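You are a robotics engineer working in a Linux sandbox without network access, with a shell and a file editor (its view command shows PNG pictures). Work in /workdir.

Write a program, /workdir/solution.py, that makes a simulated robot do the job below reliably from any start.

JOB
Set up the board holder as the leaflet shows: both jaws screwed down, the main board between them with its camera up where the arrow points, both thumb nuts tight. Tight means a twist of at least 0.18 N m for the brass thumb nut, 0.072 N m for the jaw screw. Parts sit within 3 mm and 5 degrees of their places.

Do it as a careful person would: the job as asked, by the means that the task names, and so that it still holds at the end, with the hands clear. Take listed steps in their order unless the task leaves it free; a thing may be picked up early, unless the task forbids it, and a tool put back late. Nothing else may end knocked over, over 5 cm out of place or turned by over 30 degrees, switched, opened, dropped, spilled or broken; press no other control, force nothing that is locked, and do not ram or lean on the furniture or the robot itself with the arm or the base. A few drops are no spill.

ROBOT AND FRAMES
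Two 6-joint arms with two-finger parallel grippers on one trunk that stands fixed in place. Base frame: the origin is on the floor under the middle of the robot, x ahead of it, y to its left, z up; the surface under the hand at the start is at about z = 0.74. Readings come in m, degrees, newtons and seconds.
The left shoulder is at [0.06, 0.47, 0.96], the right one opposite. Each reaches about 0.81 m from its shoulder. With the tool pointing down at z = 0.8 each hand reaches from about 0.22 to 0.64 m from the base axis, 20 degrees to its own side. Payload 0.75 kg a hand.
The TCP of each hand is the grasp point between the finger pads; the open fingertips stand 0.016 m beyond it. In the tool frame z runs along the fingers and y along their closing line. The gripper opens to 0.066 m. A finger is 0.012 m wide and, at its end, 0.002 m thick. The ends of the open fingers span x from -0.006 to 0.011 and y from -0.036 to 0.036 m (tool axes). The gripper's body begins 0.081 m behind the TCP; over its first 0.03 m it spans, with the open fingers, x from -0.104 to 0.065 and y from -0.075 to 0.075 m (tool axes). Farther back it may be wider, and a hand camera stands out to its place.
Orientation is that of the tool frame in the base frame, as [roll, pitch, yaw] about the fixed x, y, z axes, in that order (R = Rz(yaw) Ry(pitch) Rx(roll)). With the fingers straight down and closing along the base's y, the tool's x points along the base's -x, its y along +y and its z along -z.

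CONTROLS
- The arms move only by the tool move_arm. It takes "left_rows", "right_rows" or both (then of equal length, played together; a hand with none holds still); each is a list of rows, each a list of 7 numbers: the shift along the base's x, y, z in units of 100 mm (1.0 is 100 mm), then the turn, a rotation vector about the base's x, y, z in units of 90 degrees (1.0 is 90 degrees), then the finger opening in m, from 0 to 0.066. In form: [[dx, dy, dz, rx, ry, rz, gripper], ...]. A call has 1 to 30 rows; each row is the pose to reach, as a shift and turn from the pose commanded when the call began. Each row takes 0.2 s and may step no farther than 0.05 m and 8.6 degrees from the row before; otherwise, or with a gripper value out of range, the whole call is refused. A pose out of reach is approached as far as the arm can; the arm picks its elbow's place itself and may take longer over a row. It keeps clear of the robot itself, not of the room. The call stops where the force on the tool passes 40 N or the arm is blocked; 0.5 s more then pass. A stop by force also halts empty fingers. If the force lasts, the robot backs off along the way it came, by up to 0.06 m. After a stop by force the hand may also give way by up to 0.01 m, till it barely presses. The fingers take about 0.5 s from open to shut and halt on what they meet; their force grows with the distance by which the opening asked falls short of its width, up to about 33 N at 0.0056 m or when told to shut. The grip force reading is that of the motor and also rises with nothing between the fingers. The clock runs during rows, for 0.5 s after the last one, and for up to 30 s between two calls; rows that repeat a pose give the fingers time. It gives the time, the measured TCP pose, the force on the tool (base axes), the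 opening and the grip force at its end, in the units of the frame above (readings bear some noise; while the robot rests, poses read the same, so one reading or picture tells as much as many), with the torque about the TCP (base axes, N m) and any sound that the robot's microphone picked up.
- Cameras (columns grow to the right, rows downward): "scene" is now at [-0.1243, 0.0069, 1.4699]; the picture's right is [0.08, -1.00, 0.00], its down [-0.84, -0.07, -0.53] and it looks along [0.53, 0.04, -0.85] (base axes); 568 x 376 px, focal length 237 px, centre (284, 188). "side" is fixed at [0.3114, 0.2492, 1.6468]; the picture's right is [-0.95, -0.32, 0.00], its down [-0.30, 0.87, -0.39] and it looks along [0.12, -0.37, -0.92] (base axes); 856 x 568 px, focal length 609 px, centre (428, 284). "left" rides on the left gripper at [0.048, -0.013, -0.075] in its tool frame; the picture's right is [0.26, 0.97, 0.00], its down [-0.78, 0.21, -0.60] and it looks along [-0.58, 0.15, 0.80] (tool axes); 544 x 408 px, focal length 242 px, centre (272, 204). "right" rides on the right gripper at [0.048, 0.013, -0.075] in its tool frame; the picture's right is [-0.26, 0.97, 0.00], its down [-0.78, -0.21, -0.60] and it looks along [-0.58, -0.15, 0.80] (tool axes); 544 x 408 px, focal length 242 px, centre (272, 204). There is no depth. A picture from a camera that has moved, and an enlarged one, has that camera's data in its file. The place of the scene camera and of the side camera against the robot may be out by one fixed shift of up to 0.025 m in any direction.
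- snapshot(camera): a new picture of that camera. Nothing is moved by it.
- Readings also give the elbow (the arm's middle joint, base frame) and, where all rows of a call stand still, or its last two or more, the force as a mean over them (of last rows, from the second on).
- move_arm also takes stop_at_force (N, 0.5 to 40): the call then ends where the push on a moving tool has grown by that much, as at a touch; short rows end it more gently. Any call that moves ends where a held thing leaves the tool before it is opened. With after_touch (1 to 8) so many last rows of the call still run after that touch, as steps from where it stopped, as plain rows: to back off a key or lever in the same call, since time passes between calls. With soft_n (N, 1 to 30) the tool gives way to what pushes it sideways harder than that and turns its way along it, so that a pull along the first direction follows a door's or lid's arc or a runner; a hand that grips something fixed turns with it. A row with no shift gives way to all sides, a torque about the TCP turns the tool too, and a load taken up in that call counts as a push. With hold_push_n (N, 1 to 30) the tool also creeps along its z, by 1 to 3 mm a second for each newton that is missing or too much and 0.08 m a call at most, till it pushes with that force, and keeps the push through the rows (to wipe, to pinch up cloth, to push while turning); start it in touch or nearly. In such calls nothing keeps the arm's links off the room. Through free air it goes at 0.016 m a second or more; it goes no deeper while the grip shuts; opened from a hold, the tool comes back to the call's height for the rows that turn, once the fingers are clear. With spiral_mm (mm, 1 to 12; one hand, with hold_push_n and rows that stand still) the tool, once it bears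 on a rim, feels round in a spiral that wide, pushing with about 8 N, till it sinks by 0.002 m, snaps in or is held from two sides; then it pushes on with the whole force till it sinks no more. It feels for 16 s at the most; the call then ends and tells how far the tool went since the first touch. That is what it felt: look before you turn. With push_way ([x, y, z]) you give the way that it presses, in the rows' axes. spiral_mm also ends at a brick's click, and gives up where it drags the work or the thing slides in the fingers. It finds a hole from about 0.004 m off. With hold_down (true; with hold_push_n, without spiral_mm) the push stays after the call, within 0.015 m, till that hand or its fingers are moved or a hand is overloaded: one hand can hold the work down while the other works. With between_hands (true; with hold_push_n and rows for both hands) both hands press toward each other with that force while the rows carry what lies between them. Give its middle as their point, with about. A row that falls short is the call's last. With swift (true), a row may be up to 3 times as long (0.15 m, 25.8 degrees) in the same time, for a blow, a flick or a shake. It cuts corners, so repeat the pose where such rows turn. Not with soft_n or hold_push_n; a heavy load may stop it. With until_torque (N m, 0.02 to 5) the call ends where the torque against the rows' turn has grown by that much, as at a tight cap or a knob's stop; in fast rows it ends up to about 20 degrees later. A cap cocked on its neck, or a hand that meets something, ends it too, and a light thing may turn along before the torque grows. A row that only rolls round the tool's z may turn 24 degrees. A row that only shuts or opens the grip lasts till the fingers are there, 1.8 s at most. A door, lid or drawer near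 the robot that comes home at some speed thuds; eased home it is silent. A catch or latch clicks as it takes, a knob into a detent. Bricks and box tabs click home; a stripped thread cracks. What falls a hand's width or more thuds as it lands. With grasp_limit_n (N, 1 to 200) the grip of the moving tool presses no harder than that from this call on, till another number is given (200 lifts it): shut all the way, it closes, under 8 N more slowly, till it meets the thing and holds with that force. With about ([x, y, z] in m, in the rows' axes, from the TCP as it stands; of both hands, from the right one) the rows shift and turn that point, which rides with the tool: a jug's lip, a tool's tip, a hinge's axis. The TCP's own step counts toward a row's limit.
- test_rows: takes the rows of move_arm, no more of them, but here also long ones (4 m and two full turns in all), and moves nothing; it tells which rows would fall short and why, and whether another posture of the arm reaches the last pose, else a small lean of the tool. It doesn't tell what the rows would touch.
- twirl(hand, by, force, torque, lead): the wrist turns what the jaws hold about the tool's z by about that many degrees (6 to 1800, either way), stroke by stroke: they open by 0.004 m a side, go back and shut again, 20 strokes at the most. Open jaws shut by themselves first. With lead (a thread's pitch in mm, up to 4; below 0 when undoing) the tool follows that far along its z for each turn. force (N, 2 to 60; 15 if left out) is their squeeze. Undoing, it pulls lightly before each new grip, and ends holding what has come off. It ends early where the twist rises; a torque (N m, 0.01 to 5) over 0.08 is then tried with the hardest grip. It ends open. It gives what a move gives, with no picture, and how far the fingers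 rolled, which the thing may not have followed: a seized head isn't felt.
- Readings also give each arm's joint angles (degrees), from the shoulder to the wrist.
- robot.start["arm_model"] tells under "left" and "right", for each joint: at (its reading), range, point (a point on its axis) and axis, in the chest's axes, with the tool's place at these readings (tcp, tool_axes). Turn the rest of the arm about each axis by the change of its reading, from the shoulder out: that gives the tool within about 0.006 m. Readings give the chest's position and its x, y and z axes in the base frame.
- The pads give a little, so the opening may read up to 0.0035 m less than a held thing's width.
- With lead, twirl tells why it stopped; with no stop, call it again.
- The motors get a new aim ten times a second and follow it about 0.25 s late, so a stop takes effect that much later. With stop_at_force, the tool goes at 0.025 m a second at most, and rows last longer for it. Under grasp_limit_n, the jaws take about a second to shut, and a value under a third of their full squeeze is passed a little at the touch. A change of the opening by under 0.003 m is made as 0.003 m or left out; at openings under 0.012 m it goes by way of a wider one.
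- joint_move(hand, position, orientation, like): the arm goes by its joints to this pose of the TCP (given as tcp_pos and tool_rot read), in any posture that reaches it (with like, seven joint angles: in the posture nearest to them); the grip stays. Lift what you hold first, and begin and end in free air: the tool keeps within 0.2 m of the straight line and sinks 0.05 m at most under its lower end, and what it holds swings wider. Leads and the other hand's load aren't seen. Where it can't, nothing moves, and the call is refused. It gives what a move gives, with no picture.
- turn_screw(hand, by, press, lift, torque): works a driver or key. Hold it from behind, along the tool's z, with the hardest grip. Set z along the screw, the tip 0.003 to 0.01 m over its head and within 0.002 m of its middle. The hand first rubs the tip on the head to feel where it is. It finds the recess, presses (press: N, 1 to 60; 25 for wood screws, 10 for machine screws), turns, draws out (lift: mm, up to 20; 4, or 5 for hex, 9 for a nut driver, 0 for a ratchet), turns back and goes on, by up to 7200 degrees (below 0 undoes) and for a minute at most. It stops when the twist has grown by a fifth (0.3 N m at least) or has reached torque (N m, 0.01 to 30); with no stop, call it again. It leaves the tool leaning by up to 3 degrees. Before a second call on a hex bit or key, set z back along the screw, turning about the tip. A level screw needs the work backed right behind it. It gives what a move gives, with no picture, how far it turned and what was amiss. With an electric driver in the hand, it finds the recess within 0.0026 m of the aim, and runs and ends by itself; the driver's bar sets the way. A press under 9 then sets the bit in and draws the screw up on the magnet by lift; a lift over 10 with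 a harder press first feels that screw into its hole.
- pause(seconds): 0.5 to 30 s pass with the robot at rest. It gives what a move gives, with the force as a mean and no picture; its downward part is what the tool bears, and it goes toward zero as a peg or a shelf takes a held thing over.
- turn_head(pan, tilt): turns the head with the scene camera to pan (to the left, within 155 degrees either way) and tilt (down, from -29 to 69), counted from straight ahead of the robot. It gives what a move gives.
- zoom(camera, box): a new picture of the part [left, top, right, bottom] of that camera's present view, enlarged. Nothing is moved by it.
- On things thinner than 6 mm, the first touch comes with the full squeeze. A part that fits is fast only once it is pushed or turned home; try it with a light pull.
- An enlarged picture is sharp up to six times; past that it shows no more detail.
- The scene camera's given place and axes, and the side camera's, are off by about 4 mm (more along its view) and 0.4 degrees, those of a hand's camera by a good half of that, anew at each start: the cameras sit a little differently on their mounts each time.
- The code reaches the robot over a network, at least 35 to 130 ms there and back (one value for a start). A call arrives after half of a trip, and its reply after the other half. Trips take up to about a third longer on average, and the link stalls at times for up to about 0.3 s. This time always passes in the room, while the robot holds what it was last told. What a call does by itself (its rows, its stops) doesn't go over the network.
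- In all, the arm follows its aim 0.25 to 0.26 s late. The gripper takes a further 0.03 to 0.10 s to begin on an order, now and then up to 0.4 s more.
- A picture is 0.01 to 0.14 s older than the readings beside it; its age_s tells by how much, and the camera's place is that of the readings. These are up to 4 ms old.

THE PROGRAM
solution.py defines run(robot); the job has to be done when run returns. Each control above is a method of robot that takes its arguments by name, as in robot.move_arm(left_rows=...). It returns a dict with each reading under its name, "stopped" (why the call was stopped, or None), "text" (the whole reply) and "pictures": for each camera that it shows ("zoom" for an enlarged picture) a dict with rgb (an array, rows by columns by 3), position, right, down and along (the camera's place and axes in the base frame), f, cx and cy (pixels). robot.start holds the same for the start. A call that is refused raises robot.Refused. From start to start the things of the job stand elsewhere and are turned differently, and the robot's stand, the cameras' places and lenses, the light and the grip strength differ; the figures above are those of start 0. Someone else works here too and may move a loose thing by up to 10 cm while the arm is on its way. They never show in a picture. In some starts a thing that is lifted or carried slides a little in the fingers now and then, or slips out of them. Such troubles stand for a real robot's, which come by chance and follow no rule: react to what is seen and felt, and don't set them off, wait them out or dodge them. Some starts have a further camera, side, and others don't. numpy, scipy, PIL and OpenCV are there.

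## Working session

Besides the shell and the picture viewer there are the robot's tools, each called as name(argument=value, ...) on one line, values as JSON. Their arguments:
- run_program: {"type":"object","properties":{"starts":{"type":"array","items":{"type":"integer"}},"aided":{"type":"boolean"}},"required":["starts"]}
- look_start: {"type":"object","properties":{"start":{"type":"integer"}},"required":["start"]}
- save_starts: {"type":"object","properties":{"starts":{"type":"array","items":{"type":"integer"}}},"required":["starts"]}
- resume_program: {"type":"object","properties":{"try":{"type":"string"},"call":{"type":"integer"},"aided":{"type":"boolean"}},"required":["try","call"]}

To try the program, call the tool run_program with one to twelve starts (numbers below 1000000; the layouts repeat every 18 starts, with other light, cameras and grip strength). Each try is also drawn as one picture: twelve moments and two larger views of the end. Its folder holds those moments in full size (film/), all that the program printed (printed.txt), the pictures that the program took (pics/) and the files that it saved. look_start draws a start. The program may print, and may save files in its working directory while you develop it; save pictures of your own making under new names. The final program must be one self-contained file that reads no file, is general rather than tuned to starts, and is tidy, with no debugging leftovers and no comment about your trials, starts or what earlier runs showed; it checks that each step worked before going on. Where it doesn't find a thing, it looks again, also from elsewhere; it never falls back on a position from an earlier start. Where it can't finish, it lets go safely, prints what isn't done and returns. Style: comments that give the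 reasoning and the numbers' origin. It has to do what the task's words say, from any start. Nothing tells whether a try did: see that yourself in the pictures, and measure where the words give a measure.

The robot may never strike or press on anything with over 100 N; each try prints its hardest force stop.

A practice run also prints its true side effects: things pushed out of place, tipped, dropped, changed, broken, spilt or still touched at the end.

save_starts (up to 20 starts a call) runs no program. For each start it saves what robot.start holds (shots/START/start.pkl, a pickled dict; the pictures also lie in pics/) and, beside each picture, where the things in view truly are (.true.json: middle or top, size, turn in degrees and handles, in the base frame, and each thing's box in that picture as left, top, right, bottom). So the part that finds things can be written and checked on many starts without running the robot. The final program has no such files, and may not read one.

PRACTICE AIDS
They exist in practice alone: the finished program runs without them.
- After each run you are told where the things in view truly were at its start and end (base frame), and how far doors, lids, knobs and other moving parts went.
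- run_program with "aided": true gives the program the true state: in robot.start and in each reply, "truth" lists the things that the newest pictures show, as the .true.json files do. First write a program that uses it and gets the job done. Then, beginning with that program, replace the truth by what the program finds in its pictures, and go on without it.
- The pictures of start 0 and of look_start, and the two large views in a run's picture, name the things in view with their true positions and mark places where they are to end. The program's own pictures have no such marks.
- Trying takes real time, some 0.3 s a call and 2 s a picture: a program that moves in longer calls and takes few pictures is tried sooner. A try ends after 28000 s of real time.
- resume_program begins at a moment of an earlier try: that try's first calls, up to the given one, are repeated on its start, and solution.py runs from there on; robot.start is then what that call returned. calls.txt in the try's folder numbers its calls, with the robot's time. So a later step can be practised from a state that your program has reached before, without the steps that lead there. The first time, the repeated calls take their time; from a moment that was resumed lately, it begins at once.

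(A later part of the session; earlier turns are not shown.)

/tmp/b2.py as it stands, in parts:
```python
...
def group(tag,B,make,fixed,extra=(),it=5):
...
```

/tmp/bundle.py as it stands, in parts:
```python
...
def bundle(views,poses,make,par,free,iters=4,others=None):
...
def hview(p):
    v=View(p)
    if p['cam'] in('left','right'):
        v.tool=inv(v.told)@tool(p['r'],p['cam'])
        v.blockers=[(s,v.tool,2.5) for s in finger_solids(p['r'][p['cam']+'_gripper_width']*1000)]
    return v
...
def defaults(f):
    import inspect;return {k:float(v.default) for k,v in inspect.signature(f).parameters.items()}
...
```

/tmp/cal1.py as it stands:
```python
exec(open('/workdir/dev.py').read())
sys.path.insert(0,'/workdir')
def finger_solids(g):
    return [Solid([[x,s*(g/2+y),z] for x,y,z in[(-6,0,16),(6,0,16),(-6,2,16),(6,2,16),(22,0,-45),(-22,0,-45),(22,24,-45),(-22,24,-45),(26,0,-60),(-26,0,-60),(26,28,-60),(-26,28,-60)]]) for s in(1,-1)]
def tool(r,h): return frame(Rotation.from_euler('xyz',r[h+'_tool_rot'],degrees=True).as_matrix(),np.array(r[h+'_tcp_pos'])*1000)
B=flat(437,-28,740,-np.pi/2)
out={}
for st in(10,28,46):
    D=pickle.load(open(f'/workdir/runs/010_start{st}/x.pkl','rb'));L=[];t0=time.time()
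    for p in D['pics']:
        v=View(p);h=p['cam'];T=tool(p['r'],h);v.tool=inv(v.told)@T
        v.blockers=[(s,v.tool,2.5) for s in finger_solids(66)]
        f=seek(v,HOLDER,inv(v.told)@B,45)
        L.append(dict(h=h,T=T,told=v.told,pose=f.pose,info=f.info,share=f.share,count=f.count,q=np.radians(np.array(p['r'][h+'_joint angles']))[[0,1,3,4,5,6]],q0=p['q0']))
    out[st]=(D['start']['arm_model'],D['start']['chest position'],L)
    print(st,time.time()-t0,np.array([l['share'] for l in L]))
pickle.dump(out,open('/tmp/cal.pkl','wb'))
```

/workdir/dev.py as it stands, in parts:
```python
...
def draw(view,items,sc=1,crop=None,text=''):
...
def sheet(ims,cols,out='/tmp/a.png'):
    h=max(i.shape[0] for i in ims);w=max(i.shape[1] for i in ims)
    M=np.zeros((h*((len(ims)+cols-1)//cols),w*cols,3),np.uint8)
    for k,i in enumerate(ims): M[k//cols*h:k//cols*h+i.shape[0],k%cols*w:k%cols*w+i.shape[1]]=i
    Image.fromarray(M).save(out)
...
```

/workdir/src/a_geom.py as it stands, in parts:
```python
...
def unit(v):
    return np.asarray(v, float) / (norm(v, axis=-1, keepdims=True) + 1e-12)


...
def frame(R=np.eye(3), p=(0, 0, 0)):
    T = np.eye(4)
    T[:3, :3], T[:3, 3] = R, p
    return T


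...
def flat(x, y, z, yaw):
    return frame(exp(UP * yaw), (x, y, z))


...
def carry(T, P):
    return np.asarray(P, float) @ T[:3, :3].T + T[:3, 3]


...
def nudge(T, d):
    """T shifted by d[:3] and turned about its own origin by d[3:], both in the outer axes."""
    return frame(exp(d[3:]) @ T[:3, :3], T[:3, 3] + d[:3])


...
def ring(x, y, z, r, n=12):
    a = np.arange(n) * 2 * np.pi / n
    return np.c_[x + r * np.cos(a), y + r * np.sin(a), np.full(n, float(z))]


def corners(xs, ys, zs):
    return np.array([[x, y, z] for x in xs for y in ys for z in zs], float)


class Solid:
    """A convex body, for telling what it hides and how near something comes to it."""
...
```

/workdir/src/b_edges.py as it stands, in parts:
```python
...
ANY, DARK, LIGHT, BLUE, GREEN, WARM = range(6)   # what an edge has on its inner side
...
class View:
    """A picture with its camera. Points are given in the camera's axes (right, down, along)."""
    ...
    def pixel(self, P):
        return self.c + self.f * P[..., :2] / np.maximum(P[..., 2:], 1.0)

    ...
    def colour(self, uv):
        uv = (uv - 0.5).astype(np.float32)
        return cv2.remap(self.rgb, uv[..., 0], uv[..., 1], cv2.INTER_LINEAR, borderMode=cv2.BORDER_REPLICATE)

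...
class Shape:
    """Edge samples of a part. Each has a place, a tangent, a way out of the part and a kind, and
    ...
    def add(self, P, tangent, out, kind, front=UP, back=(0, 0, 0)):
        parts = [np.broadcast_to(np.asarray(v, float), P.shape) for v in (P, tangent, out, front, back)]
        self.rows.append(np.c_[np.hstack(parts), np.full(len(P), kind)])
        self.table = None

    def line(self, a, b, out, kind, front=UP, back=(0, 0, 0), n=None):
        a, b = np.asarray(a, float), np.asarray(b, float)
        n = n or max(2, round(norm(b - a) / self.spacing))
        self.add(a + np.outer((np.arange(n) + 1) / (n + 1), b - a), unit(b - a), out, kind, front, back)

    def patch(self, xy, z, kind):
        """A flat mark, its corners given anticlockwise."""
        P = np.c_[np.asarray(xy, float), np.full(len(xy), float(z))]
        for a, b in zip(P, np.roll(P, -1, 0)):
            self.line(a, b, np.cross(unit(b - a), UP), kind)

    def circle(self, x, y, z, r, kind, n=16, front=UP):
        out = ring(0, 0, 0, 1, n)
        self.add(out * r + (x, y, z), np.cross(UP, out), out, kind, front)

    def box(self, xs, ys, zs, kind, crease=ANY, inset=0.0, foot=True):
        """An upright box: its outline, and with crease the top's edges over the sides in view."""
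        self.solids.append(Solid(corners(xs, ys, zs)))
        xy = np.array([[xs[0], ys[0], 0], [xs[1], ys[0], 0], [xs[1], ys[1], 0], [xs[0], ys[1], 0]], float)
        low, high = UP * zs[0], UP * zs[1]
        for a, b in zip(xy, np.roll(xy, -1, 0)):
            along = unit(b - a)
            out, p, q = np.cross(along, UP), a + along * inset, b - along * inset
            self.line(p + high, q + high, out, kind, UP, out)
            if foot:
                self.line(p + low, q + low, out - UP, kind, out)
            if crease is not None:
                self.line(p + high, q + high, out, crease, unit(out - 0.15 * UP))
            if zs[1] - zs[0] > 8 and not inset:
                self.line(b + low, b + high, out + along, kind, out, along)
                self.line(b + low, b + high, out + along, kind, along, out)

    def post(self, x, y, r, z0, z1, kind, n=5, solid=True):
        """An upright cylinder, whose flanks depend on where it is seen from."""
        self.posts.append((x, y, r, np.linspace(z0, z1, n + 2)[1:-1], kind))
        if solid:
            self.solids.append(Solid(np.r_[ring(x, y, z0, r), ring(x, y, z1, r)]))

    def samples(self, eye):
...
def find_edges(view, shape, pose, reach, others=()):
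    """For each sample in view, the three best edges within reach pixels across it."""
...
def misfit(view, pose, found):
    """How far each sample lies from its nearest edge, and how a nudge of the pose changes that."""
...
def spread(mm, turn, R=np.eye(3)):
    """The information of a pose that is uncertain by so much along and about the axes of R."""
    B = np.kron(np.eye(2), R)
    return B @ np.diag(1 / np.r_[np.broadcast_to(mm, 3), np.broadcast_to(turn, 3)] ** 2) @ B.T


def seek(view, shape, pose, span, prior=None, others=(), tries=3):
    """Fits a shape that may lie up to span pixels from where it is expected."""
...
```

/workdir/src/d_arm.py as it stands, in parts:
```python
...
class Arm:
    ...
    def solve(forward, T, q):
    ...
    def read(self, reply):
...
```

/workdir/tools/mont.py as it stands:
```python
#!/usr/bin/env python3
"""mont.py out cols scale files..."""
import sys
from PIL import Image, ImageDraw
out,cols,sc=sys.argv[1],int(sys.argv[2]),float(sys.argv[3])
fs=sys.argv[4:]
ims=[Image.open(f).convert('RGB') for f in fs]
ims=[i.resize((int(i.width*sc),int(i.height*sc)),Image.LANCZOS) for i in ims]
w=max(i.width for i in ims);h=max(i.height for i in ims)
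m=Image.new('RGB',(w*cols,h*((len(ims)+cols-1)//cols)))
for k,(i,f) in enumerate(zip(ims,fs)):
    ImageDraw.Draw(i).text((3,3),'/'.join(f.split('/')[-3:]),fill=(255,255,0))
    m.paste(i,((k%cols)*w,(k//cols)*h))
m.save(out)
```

View /tmp/a.png

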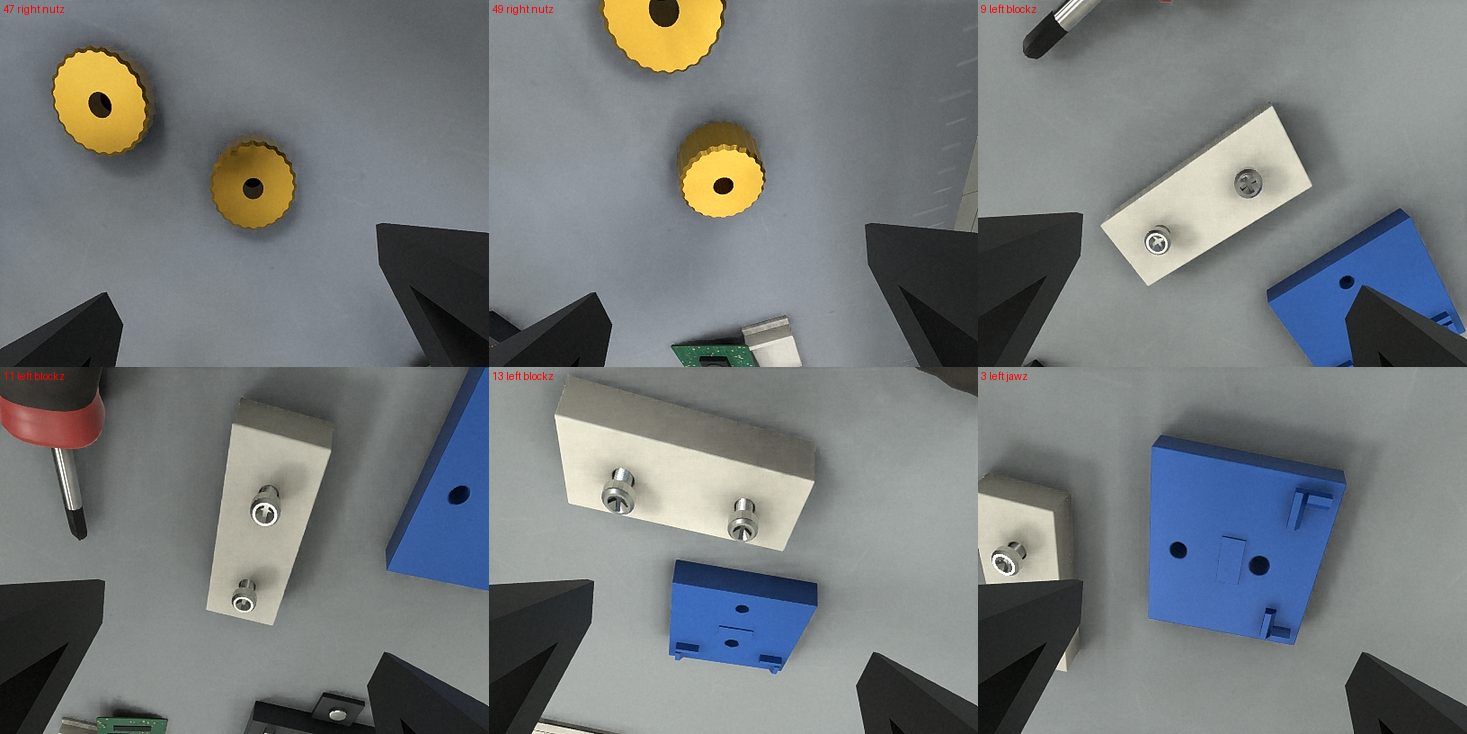

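```bash
cd /workdir; rm -f /tmp/a.png; python3 - <<'E'
exec(open('/workdir/dev.py').read())
D=pickle.load(open('runs/005_start6/x.pkl','rb'))['pics']
ims=[]
for i in(32,33,35,37,39,41):
    p=D[i];print(p['r']['left_gripper_width'],p['f'],p['cx'],p['cy']);ims.append((255*(p['rgb']/255.)**0.5).astype(np.uint8))
sheet(ims,3)
E
```

```text
0.066 241.8 272.0 204.0
0.066 483.6 272.0 228.0
0.058 483.6 272.0 228.0
0.044 483.6 272.0 228.0
0.0281 483.6 272.0 228.0
0.008 483.6 272.0 228.0
```

View /tmp/a.png

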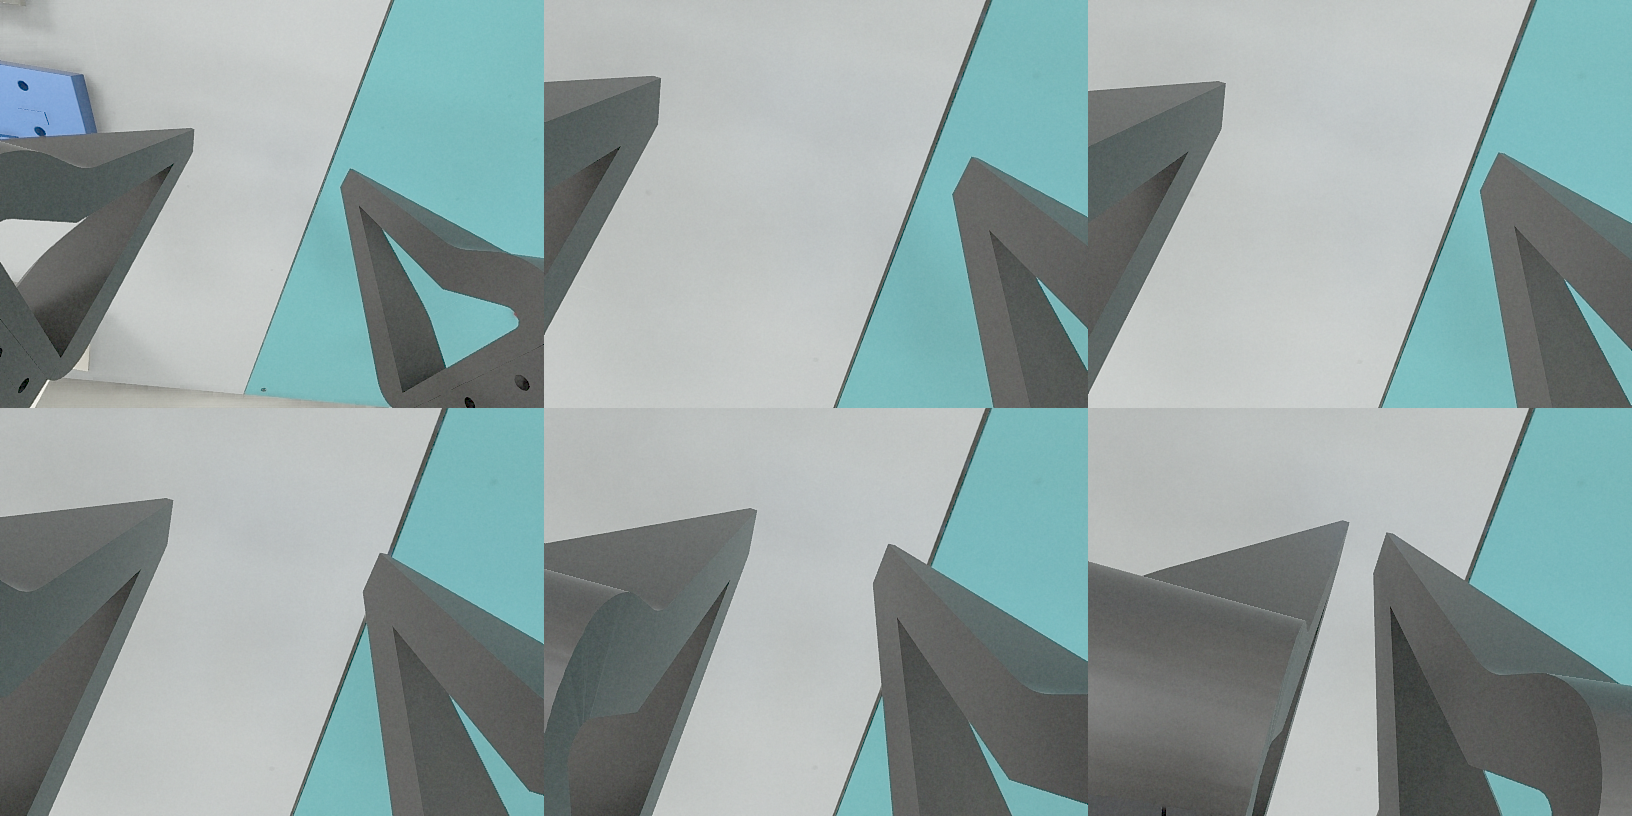

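```bash
cd /workdir; cat > /tmp/tri.py <<'E'
exec(open('/workdir/dev.py').read())
def tool(r,h): return frame(Rotation.from_euler('xyz',r[h+'_tool_rot'],degrees=True).as_matrix(),np.array(r[h+'_tcp_pos'])*1000)
D=pickle.load(open('runs/005_start6/x.pkl','rb'))['pics']
pts={33:[(116.5,77.5),(114,124),(76,147),(428,157),(409,194),(446,231)],39:[(213,103),(205,145),(185,173),(344,136),(329,176),(353,209)],35:[(137.5,83),(133.5,128.5),(100,152),(411,153),(392.5,190),(427,227)],37:[(173.5,92.5),(167.5,137),(140,163),(380,145),(363,184),(393,219)]}
for k in range(6):
    A=np.zeros((3,3));b=np.zeros(3);L=[]
    for i,P in pts.items():
        p=D[i];v=View(p);E=inv(tool(p['r'],'left'))@v.told;g=p['r']['left_gripper_width']*1000
        gray=cv2.cvtColor((255*(p['rgb']/255.)**0.5).astype(np.uint8),cv2.COLOR_RGB2GRAY)
        c=cv2.cornerSubPix(gray,np.array([P[k]],np.float32),(4,4),(-1,-1),(3,30,.01))[0]+0.5
        o=E[:3,3]-np.array([0,(-1 if k<3 else 1)*g/2,0]);d=unit(E[:3,:3]@v.ray(c));M=np.eye(3)-np.outer(d,d);A+=M;b+=M@o;L.append((M,o))
    x=np.linalg.solve(A,b);print(k,x,np.array([norm(M@(x-o)) for M,o in L]))
E
python3 /tmp/tri.py
```

```text
0 [ 8.35  0.24 17.26] [0.28 0.04 0.13 0.2 ]
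1 [-1.8  0.3 17.1] [0.44 0.09 0.13 0.43]
2 [ 2.12 -1.57 -0.82] [0.28 0.21 0.19 0.17]
3 [ 8.25 -0.   17.01] [0.24 0.07 0.18 0.19]
4 [-1.63 -0.06 17.12] [0.21 0.27 0.29 0.18]
5 [ 1.91  1.75 -0.55] [0.29 0.07 0.15 0.23]
```

```bash
cd /workdir; rm -f /tmp/a.png; cat > /tmp/f2.py <<'E'
exec(open('/tmp/bundle.py').read().split("if __name__")[0])
from scipy.spatial import cKDTree
def fingers(g,xb=7.5,t=1.5,xa2=-11,xb2=12,t2=13,y2=2.4,xo2=0,y0=0,xa=-2.5,zt=16,z2=-10):
    s=Shape(1.0)
    for k in(1,-1):
        tip=np.array([[xa,y0,zt],[xb,y0,zt],[xb,t,zt],[xa,t,zt]],float);root=np.array([[xa2,y2,z2],[xb2,y2,z2],[xb2+xo2,t2,z2],[xa2,t2,z2]],float)
        tip,root=[(P+(0,g/2,0))*(1,k,1) for P in(tip,root)]
        mid=(tip.mean(0)+root.mean(0))/2
        N=[]
        for i in range(4):
            n=unit(np.cross(tip[(i+1)%4]-tip[i],root[i]-tip[i]));N.append(n*np.sign(n@(tip[i]-mid)))
        for i in range(4):
            a,b=N[i],N[i-1]
            s.line(tip[i],root[i],a+b,DARK,a,b,n=24);s.line(tip[i],root[i],a+b,DARK,b,a,n=24)
            s.line(tip[i],tip[(i+1)%4],UP+a,DARK,a,UP,n=10 if i%2==0 else 3)
        s.solids.append(Solid(np.r_[tip,root]))
    return s
pics=[p for p in D['pics'] if p['tag']=='fingz' and 0.02<p['r'][p['cam']+'_gripper_width']<0.06]
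V=[hview(p) for p in pics];G=[p['r'][p['cam']+'_gripper_width']*1000 for p in pics];H=[p['cam']=='right' for p in pics]
for v in V:v.blockers=[]
names='xb t xa2 xb2 t2 y2 xo2 y0'.split();par=defaults(fingers);n=len(names)
x=np.r_[[par[k] for k in names],1,0,1,0,0,0,-1,-1,4,0,0,0];x0=x.copy();x0[n:]=0
def get(x,i): return fingers(G[i],**dict(zip(names,x))),V[i].tool@nudge(np.eye(4),x[n+6*H[i]:n+6+6*H[i]])
for reach in(10,6,4,3,2,2,2):
    A=np.diag(1/np.r_[[5]*n,([2.5]*3+[rad(.3)]*3)*2]**2);b=A@(x0-x)
    for i,v in enumerate(V):
        sh,T=get(x,i);fd=find_edges(v,sh,T,reach);off,J=misfit(v,T,fd);S=fd[0];eye=inv(T)[:3,3];Dm=np.zeros((len(S),n+12))
        for j in range(n):
            S2=get(x+0.01*np.eye(n+12)[j],i)[0].samples(eye);key=lambda S:np.c_[S[:,:3],S[:,3:9]*3]
            dd,k=cKDTree(key(S2)).query(key(S));d=(S2[k,:3]-S[:,:3])/0.01;d[dd>0.05]=0;Dm[:,j]=(J[:,:3]*(d@T[:3,:3].T)).sum(1)
        Dm[:,n+6*H[i]:n+6+6*H[i]]=J@np.kron(np.eye(2),T[:3,:3])
        w=np.clip(1-(off/reach/1.2)**2,0,1)**2;A+=Dm.T@(Dm*w[:,None]);b+=Dm.T@(w*off)
    x+=np.linalg.solve(A,b)
print(dict(zip(names,x.round(2).tolist())),x[n:]*np.tile([1,1,1,57,57,57],2),G)
for p in D['pics']:
    if p['tag'] in('fingz','fing'):
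        v=hview(p);v.blockers=[];g=p['r'][p['cam']+'_gripper_width']*1000
        if g<5: continue
        f=fit(v,fingers(g,**dict(zip(names,x))),v.tool,(24,12,6,3,2),(v.tool,spread(2.5,rad(.3))))
        print(p['cam'],p['tag'],g,round(f.share,2),gap(inv(v.tool)@f.pose,np.eye(4))*[1,1,1,57,57,57])
sheet([draw(V[i],[get(x,i)]) for i in(0,2,3,5)],2)
E
python3 /tmp/f2.py
```

```text
Traceback (most recent call last):
  File "/tmp/f2.py", line 21, in <module>
    names='xb t xa2 xb2 t2 y2 xo2 y0'.split();par=defaults(fingers);n=len(names)
                                                  ~~~~~~~~^^^^^^^^^
  File "<string>", line 50, in defaults
TypeError: float() argument must be a string or a real number, not 'type'
```

```bash
cd /workdir; sed -i 's/^def fingers(g,xb/def fingers(g=0,xb/' /tmp/f2.py; python3 /tmp/f2.py
```

```text
{'xb': 7.48, 't': 1.49, 'xa2': -11.95, 'xb2': 12.15, 't2': 14.05, 'y2': 2.45, 'xo2': 0.15, 'y0': -0.19} [ 0.78  0.13  1.06 -0.14 -0.02  0.06 -1.7  -1.25  4.31 -0.5  -0.03 -0.48] [58.0, 44.0, 28.1, 58.0, 44.0, 28.1]
left fing 66.0 1.0 [ 1.11  0.02  1.07 -0.01 -0.07  0.17]
left fingz 66.0 1.0 [ 1.08  0.05  1.22  0.   -0.07  0.2 ]
left fing 58.0 1.0 [ 0.9   0.23  0.77 -0.03 -0.03  0.17]
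left fingz 58.0 1.0 [ 0.86  0.26  0.95  0.01 -0.04  0.2 ]
left fing 44.0 0.99 [ 0.76  0.13  0.7   0.01 -0.03  0.13]
left fingz 44.0 0.98 [ 0.71  0.16  0.93  0.06 -0.01  0.16]
left fing 28.1 0.99 [ 0.93  0.08  0.82 -0.03  0.04  0.11]
left fingz 28.1 0.98 [0.85 0.13 1.13 0.05 0.06 0.19]
left fing 8.0 1.0 [ 1.19  0.25 -0.1  -0.08  0.08  0.08]
left fingz 8.0 0.99 [ 1.25  0.2  -0.19 -0.02  0.15  0.13]
right fing 66.0 1.0 [-1.5  -1.06  4.32 -0.08 -0.1  -0.17]
right fingz 66.0 1.0 [-1.52 -1.1   4.48 -0.19 -0.11 -0.24]
right fing 58.0 1.0 [-1.69 -0.97  4.22 -0.08 -0.05 -0.16]
right fingz 58.0 0.99 [-1.72 -1.02  4.41 -0.2  -0.02 -0.24]
right fing 44.0 1.0 [-1.8  -1.21  4.15 -0.07 -0.02 -0.16]
right fingz 44.0 1.0 [-1.85 -1.25  4.4  -0.17 -0.02 -0.24]
right fing 28.1 1.0 [-1.6  -1.16  4.08 -0.07  0.03 -0.15]
right fingz 28.1 1.0 [-1.71 -1.23  4.47 -0.18  0.05 -0.26]
right fing 8.0 1.0 [-0.23 -0.48  0.64 -0.12  0.14  0.2 ]
right fingz 8.0 0.97 [-0.66 -0.61  1.67 -0.14  0.17  0.28]
```

```bash
cd /workdir; rm -f /tmp/a.png; python3 - <<'E'
exec(open('/workdir/dev.py').read())
D=pickle.load(open('runs/011_start3/x.pkl','rb'))['pics'];ims=[]
for i,ax in((0,0),(3,0),(2,1)):
    p=D[i];v=View(p);T=inv(p['L']@p['eye'])@p['R']
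    X,Z=np.meshgrid(np.arange(-130,130,.5),np.arange(-240,40,.5));P=np.zeros(X.shape+(3,));P[...,ax]=X;P[...,2]=Z
    im=(255*(np.clip(v.colour(v.pixel(carry(T,P))),0,255)/255)**.55).astype(np.uint8)
    for a in range(-120,130,20):
        cv2.line(im,(2*(a+130),0),(2*(a+130),8),(255,0,0));cv2.putText(im,str(a),(2*(a+130)-10,20),0,.35,(255,0,0))
        for z in range(-220,40,20): cv2.circle(im,(2*(a+130),2*(z+240)),1,(255,255,0),-1);cv2.putText(im,str(z),(0,2*(z+240)),0,.35,(255,0,0))
    ims.append(im)
sheet(ims,3)
E
```

```text
(no output)
```

View /tmp/a.png

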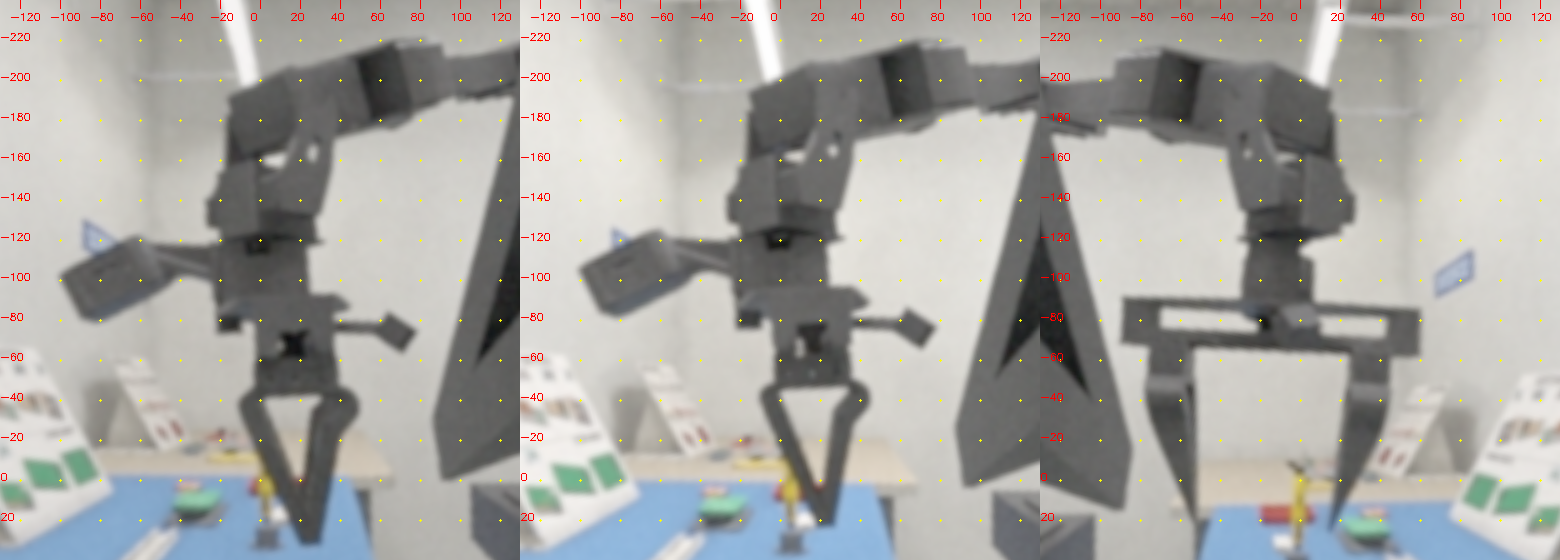

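```bash
cd /workdir; python3 - <<'E'
s=open('/workdir/src/b_edges.py').read()
s=s.replace('''    def box(self, xs''','''    def rim(self, z, r, face, kind, crease=None, n=24):
        """Where a round part's side meets its top (face 1) or its underside (face -1)."""
        out, end = ring(0, 0, 0, 1, n), UP * face
        P, along = out * r + UP * z, np.cross(UP, out)
        self.add(P, along, out + end, kind, end, out)
        self.add(P, along, out + end, kind, out, end)
        if crease is not None:
            self.add(P, along, out, crease, unit(out - 0.15 * end))

    def box(self, xs''')
open('/workdir/src/b_edges.py','w').write(s)
E
rm -f /tmp/a.png; cat > /tmp/b3.py <<'E'
exec(open('/tmp/b2.py').read().split("if __name__")[0])
def nut(r=13.6,H=13,hr=3.2,rf=13.9):
    s=Shape();s.rim(H,r,1,WARM,ANY,40);s.rim(0,r,-1,WARM,None,40);s.post(0,0,rf,0,H,WARM,6);s.circle(0,0,H,hr,DARK,20);return s
def block(L=35,W=14,H=14,sx=18,hr=4.5,h0=22,h1=25,sr=2.5):
    s=Shape();s.box((-L,L),(-W,W),(0,H),LIGHT,foot=False)
    for k in(1,-1): s.post(k*sx,0,hr,h0,h1,DARK,3);s.post(k*sx,0,sr,H,h0,DARK,4)
    return s
ims=[]
V,P,sh=group('nut',flat(273,-166,740,0),nut,['H']);ims+=[draw(V[i],[(sh,P[i])]) for i in(1,3)]
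V,P,sh=group('block',flat(370,237,740,rad(-90)),block,['L']);ims+=[draw(V[i],[(sh,P[i])]) for i in(3,5)]
V,P,sh=group('board',flat(316,36,747,rad(-94))@frame(exp([rad(-15),0,0])),board,['L']);ims+=[draw(V[i],[(sh,P[i])]) for i in(3,5)]
sheet(ims,3)
E
python3 /tmp/b3.py
```

```text
Traceback (most recent call last):
  File "/tmp/b3.py", line 1, in <module>
    exec(open('/tmp/b2.py').read().split("if __name__")[0])
    ~~~~^^^^^^^^^^^^^^^^^^^^^^^^^^^^^^^^^^^^^^^^^^^^^^^^^^^
  File "<string>", line 1
    exec(open('/tmp/bundle.py').read().split("
                                             ^
SyntaxError: unterminated string literal (detected at line 1)
```

View /tmp/a.png

```text
The path /tmp/a.png does not exist. Please provide a valid path.
```

```bash
cd /workdir; sed -i "1s/.*/exec(open('\/tmp\/b2.py').read().split('\\\\nif __name__')[0])/" /tmp/b3.py; python3 /tmp/b3.py
```

```text
r=15.90(0.66), hr=3.83(0.16), rf=16.11(0.63)
[0.84, 0.77, 0.91, 0.83]
W=13.85(0.03), H=14.00(3.00), sx=18.02(0.02), hr=4.46(0.02), h0=22.00(3.00), h1=25.00(3.00), sr=3.20(0.03)
[1.0, 0.91, 0.89, 0.88, 0.86, 0.9]
W=22.08(0.04), H=0.88(0.10), a0=-30.05(0.05), a1=-8.05(0.05), a2=-15.00(3.00), a3=16.17(0.07), ah=2.39(0.13), b0=-4.02(0.05), b1=14.03(0.05), b2=-0.00(3.00), b3=17.20(0.07), bh=2.37(0.13), c0=22.20(0.04), c1=37.91(0.06), c2=-7.86(0.05), c3=7.95(0.08), ch=4.19(0.14), d0=-3.07(0.04), d1=8.98(0.06), d2=-17.03(0.05), d3=-5.98(0.07), dh=1.69(0.13), e0=-41.20(0.03), e1=-35.04(0.03), e2=-11.99(0.06), e3=12.45(0.08), eh=1.19(0.12)
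[0.98, 0.98, 0.98, 0.98, 0.98, 0.98]
```

View /tmp/a.png

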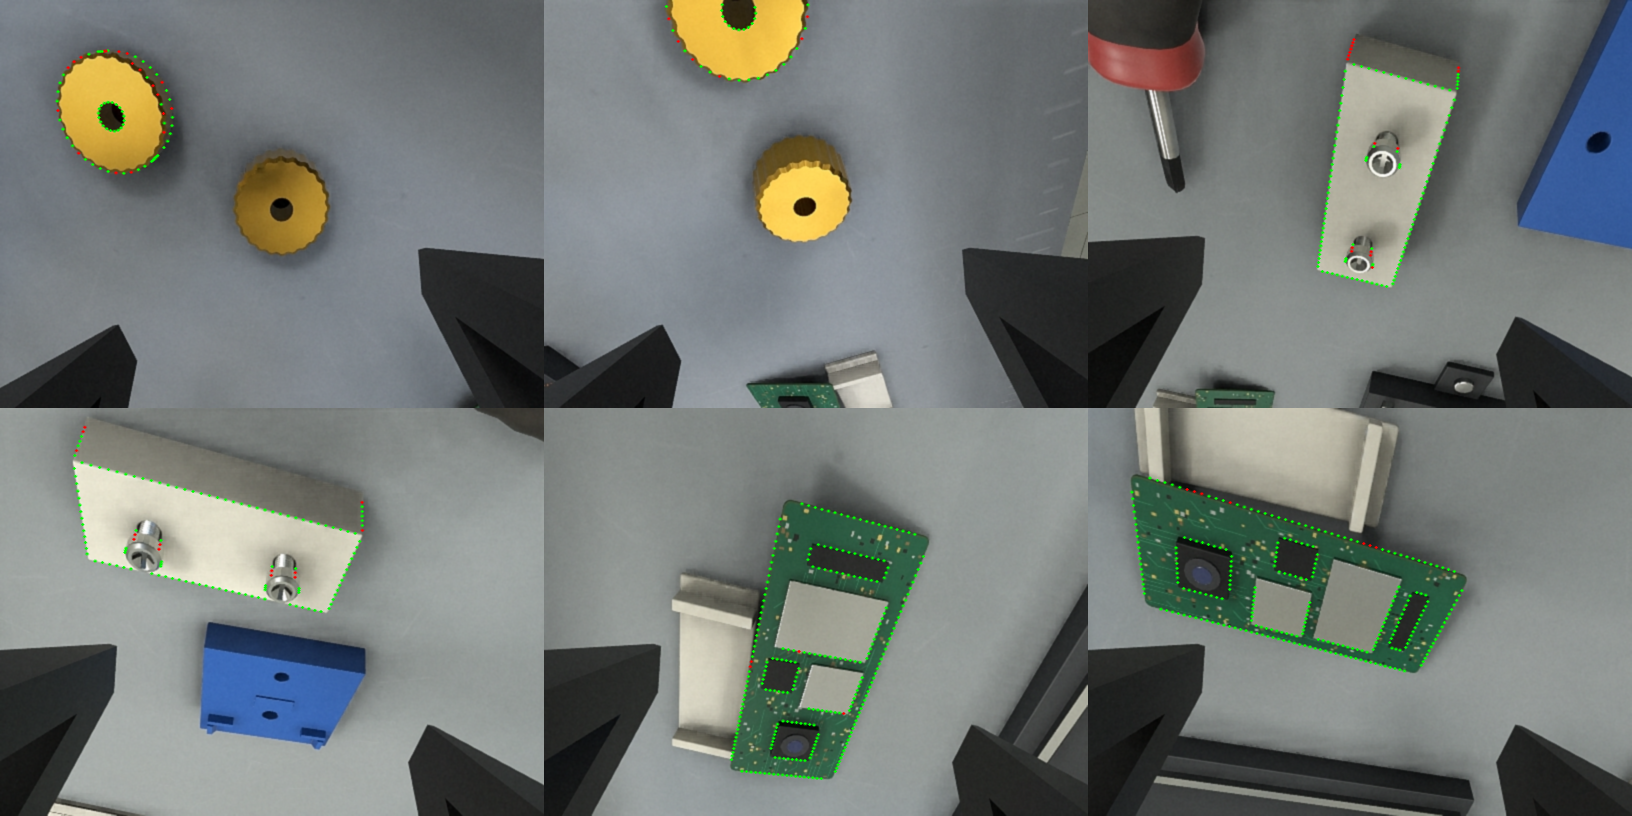

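```bash
cd /workdir; rm -f /tmp/a.png; cat > /tmp/v.py <<'E'
exec(open('/tmp/cal1.py').read().split('out={}')[0])
out=pickle.load(open('/tmp/cal.pkl','rb'));ims=[]
for st,i in((28,5),(28,6),(28,30),(28,37),(28,49),(28,61)):
    p=pickle.load(open(f'/workdir/runs/010_start{st}/x.pkl','rb'))['pics'][i];l=out[st][2][i]
    v=View(p);v.tool=inv(v.told)@l['T'];v.blockers=[(s,v.tool,2.5) for s in finger_solids(66)]
    ims.append(draw(v,[(HOLDER,l['pose'])],text='%.2f'%l['share']))
sheet(ims,3)
E
python3 /tmp/v.py
```

```text
(no output)
```

View /tmp/a.png

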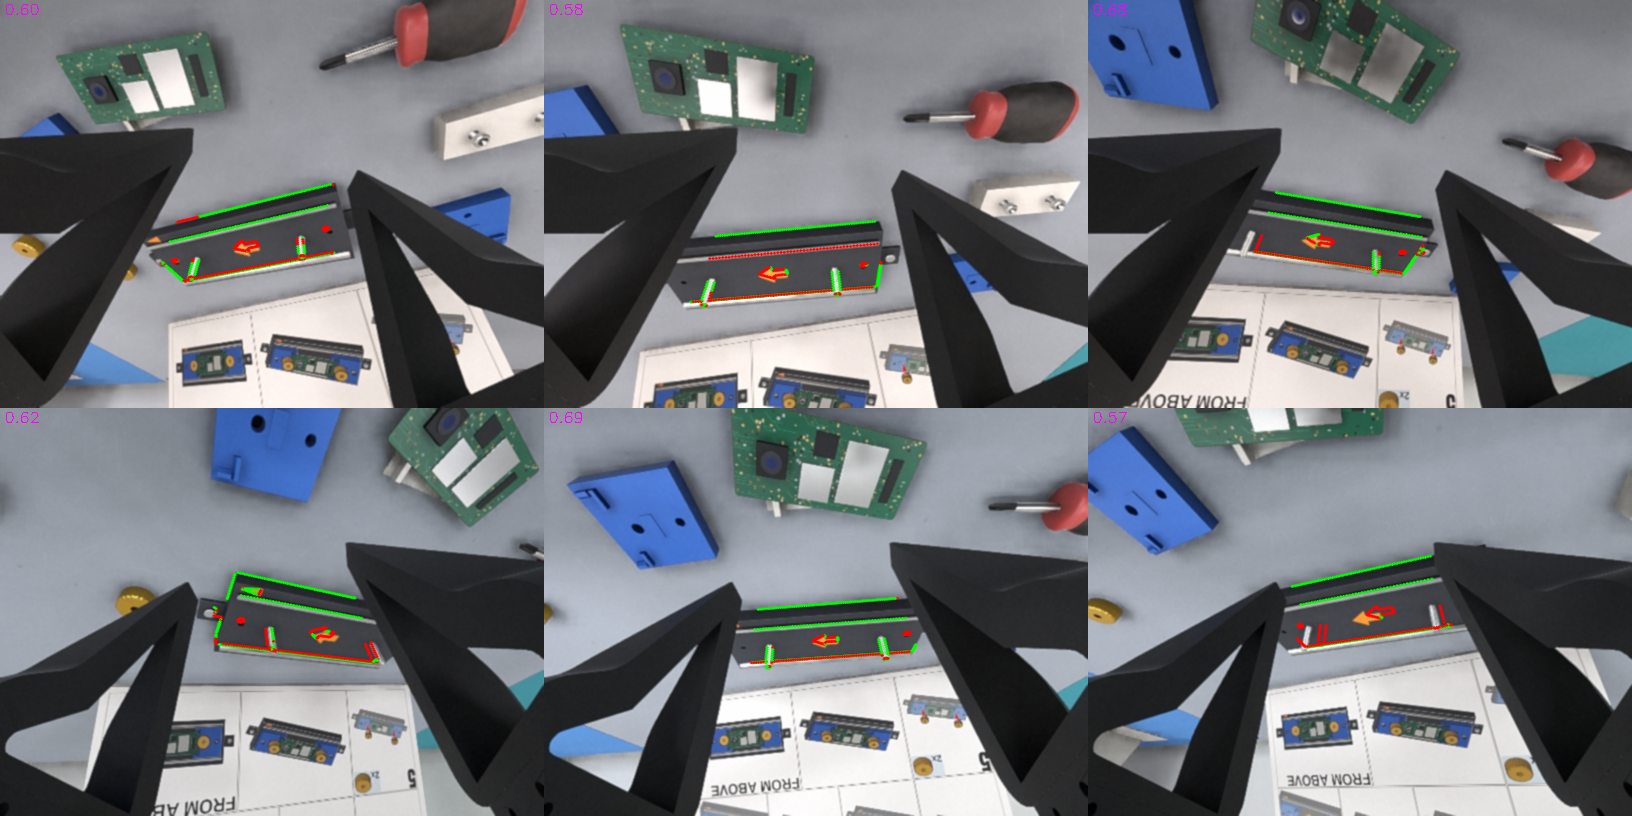

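```bash
cd /workdir; rm -f /tmp/a.png; cat > /tmp/b4.py <<'E'
exec(open('/tmp/bundle.py').read().split('\nif __name__')[0])
def base(H=13.7,W=45,ri=30.6,rj=30.6,re=16,rm=32.5,ro=36.6,rh=17.85,rl=100,L=104,ah=14.1,sh=41):
    s=Shape();s.solids.append(Solid(corners((-104,104),(-45,45),(0,13.6))))
    for k in(1,-1):
        out=np.array([0,k,0.]);end=np.array([k,0,0.]);ch=unit(UP-out)
        def long(y,z,*a,**kw): s.line((-97,k*y,z),(97,k*y,z),*a,n=40,**kw)
        long(W,H,out,DARK,unit(UP+0.65*out),out);long(W,0,out-UP,DARK,out)
        s.line((k*L,-45,H),(k*L,45,H),end,DARK,UP,end,n=30);s.line((k*L,-45,0),(k*L,45,0),end-UP,DARK,end,n=30)
        long(ro,rh,out,LIGHT);long(ri,14,-out-UP,LIGHT,-out);long(rj,re,-out,LIGHT,ch,-out);long(rm,rh,-out,LIGHT,UP,ch)
        s.circle(k*88,0,H,2.72,DARK);s.post(k*60,0,3,16,39,LIGHT,8);s.circle(k*60,0,sh,2,ANY,10)
        s.box(sorted((k*103,k*126)),(-12,12),(0,3),DARK,crease=None,foot=False,inset=2);s.circle(k*116,0,6.4,4.55,LIGHT)
    s.patch([(-13.6, -4.6), (0, -4.6), (0, -11), (13.85, 0), (0, 11), (0, 4.6), (-13.6, 4.6)], ah, WARM)
    s.patch([(82, -44.5), (98.7, -40.9), (82, -37.3)], 14.1, WARM)
    return s
pics=pickle.load(open('/workdir/runs/010_start46/x.pkl','rb'))['pics'][::2];B=flat(437,-28,740,-np.pi/2)
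V=[hview(p) for p in pics];sh=base();P=[seek(v,sh,inv(v.told)@B,45).pose for v in V]
idx=[i for i,p in enumerate(D['pics']) if p['tag']=='basez'];B=flat(436,22,740,-np.pi/2)
for i in idx:
    v0=hview(D['pics'][i-1]);V.append(hview(D['pics'][i]));P.append(seek(v0,sh,inv(v0.told)@B,45).pose)
par=defaults(base);par=bundle(V,P,base,par,[k for k in par if k!='rl'],4);sh=base(**par)
print([round(fit(v,sh,p,(2,)).share,2).item() for v,p in zip(V,P)])
sheet([draw(V[i],[(sh,P[i])]) for i in(3,15,37,38,40,42)],3)
E
python3 /tmp/b4.py
```

```text
H=13.42(0.02), W=44.89(0.01), ri=31.40(0.02), rj=32.43(0.02), re=17.75(0.04), rm=32.26(0.08), ro=36.65(0.01), rh=17.63(0.02), L=103.93(0.01), ah=13.92(0.02), sh=40.71(0.03)
[0.97, 0.96, 0.99, 0.92, 0.95, 0.97, 0.95, 0.99, 0.96, 0.96, 0.96, 0.95, 0.95, 0.97, 0.93, 0.84, 0.96, 0.98, 0.92, 0.99, 0.8, 0.98, 0.93, 0.95, 0.91, 0.93, 0.99, 0.93, 0.84, 0.95, 0.84, 0.89, 0.85, 0.94, 0.82, 0.91, 0.91, 0.82, 0.96, 0.97, 0.99, 0.96, 1.0, 0.82, 0.97, 0.98]
```

View /tmp/a.png

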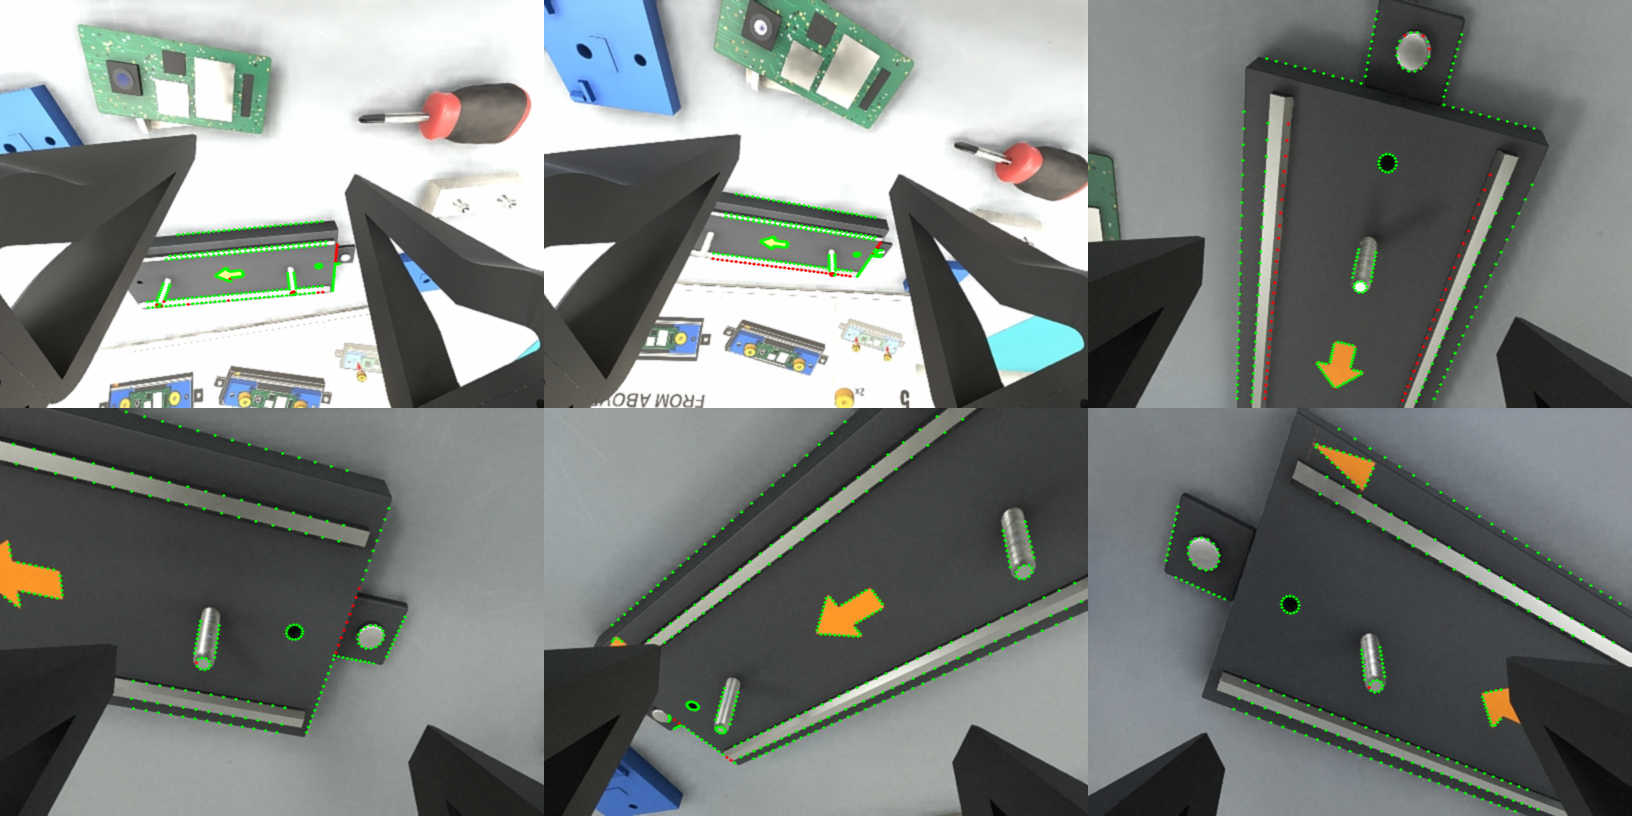

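```bash
cd /workdir; sed -i 's/long(ri,14,-out-UP,LIGHT,-out);long(rj,re,-out,LIGHT,ch,-out);long(rm,rh,-out,LIGHT,UP,ch)/ch=unit(0.46*UP-out);long(ri,H,-out-UP,LIGHT,ch);long(rm,rh,-out,LIGHT,UP,ch)/' /tmp/b4.py; python3 /tmp/b4.py; rm -f /tmp/a.png;  python3 tools/mont.py /tmp/a.png 6 0.48 $(for s in 0 1 2 3 4 5 6 7 8 9 10 11 12 13 14 15 16 17; do echo shots/$s/pics/000_left.png shots/$s/pics/000_right.png; done)
```

```text
H=13.70(0.02), W=44.83(0.01), ri=31.67(0.01), rj=30.60(3.00), re=16.00(3.00), rm=32.39(0.02), ro=36.67(0.01), rh=17.72(0.02), L=103.86(0.01), ah=14.02(0.02), sh=40.76(0.03)
[0.97, 0.96, 0.99, 0.92, 0.95, 0.97, 0.95, 0.99, 0.96, 0.96, 0.95, 0.95, 0.94, 0.96, 0.93, 0.84, 0.96, 0.98, 0.89, 0.99, 0.82, 0.98, 0.89, 0.95, 0.91, 0.93, 0.99, 0.94, 0.84, 0.95, 0.84, 0.89, 0.84, 0.94, 0.85, 0.93, 0.87, 0.82, 0.88, 0.97, 0.9, 0.95, 1.0, 0.82, 0.97, 0.98]
```

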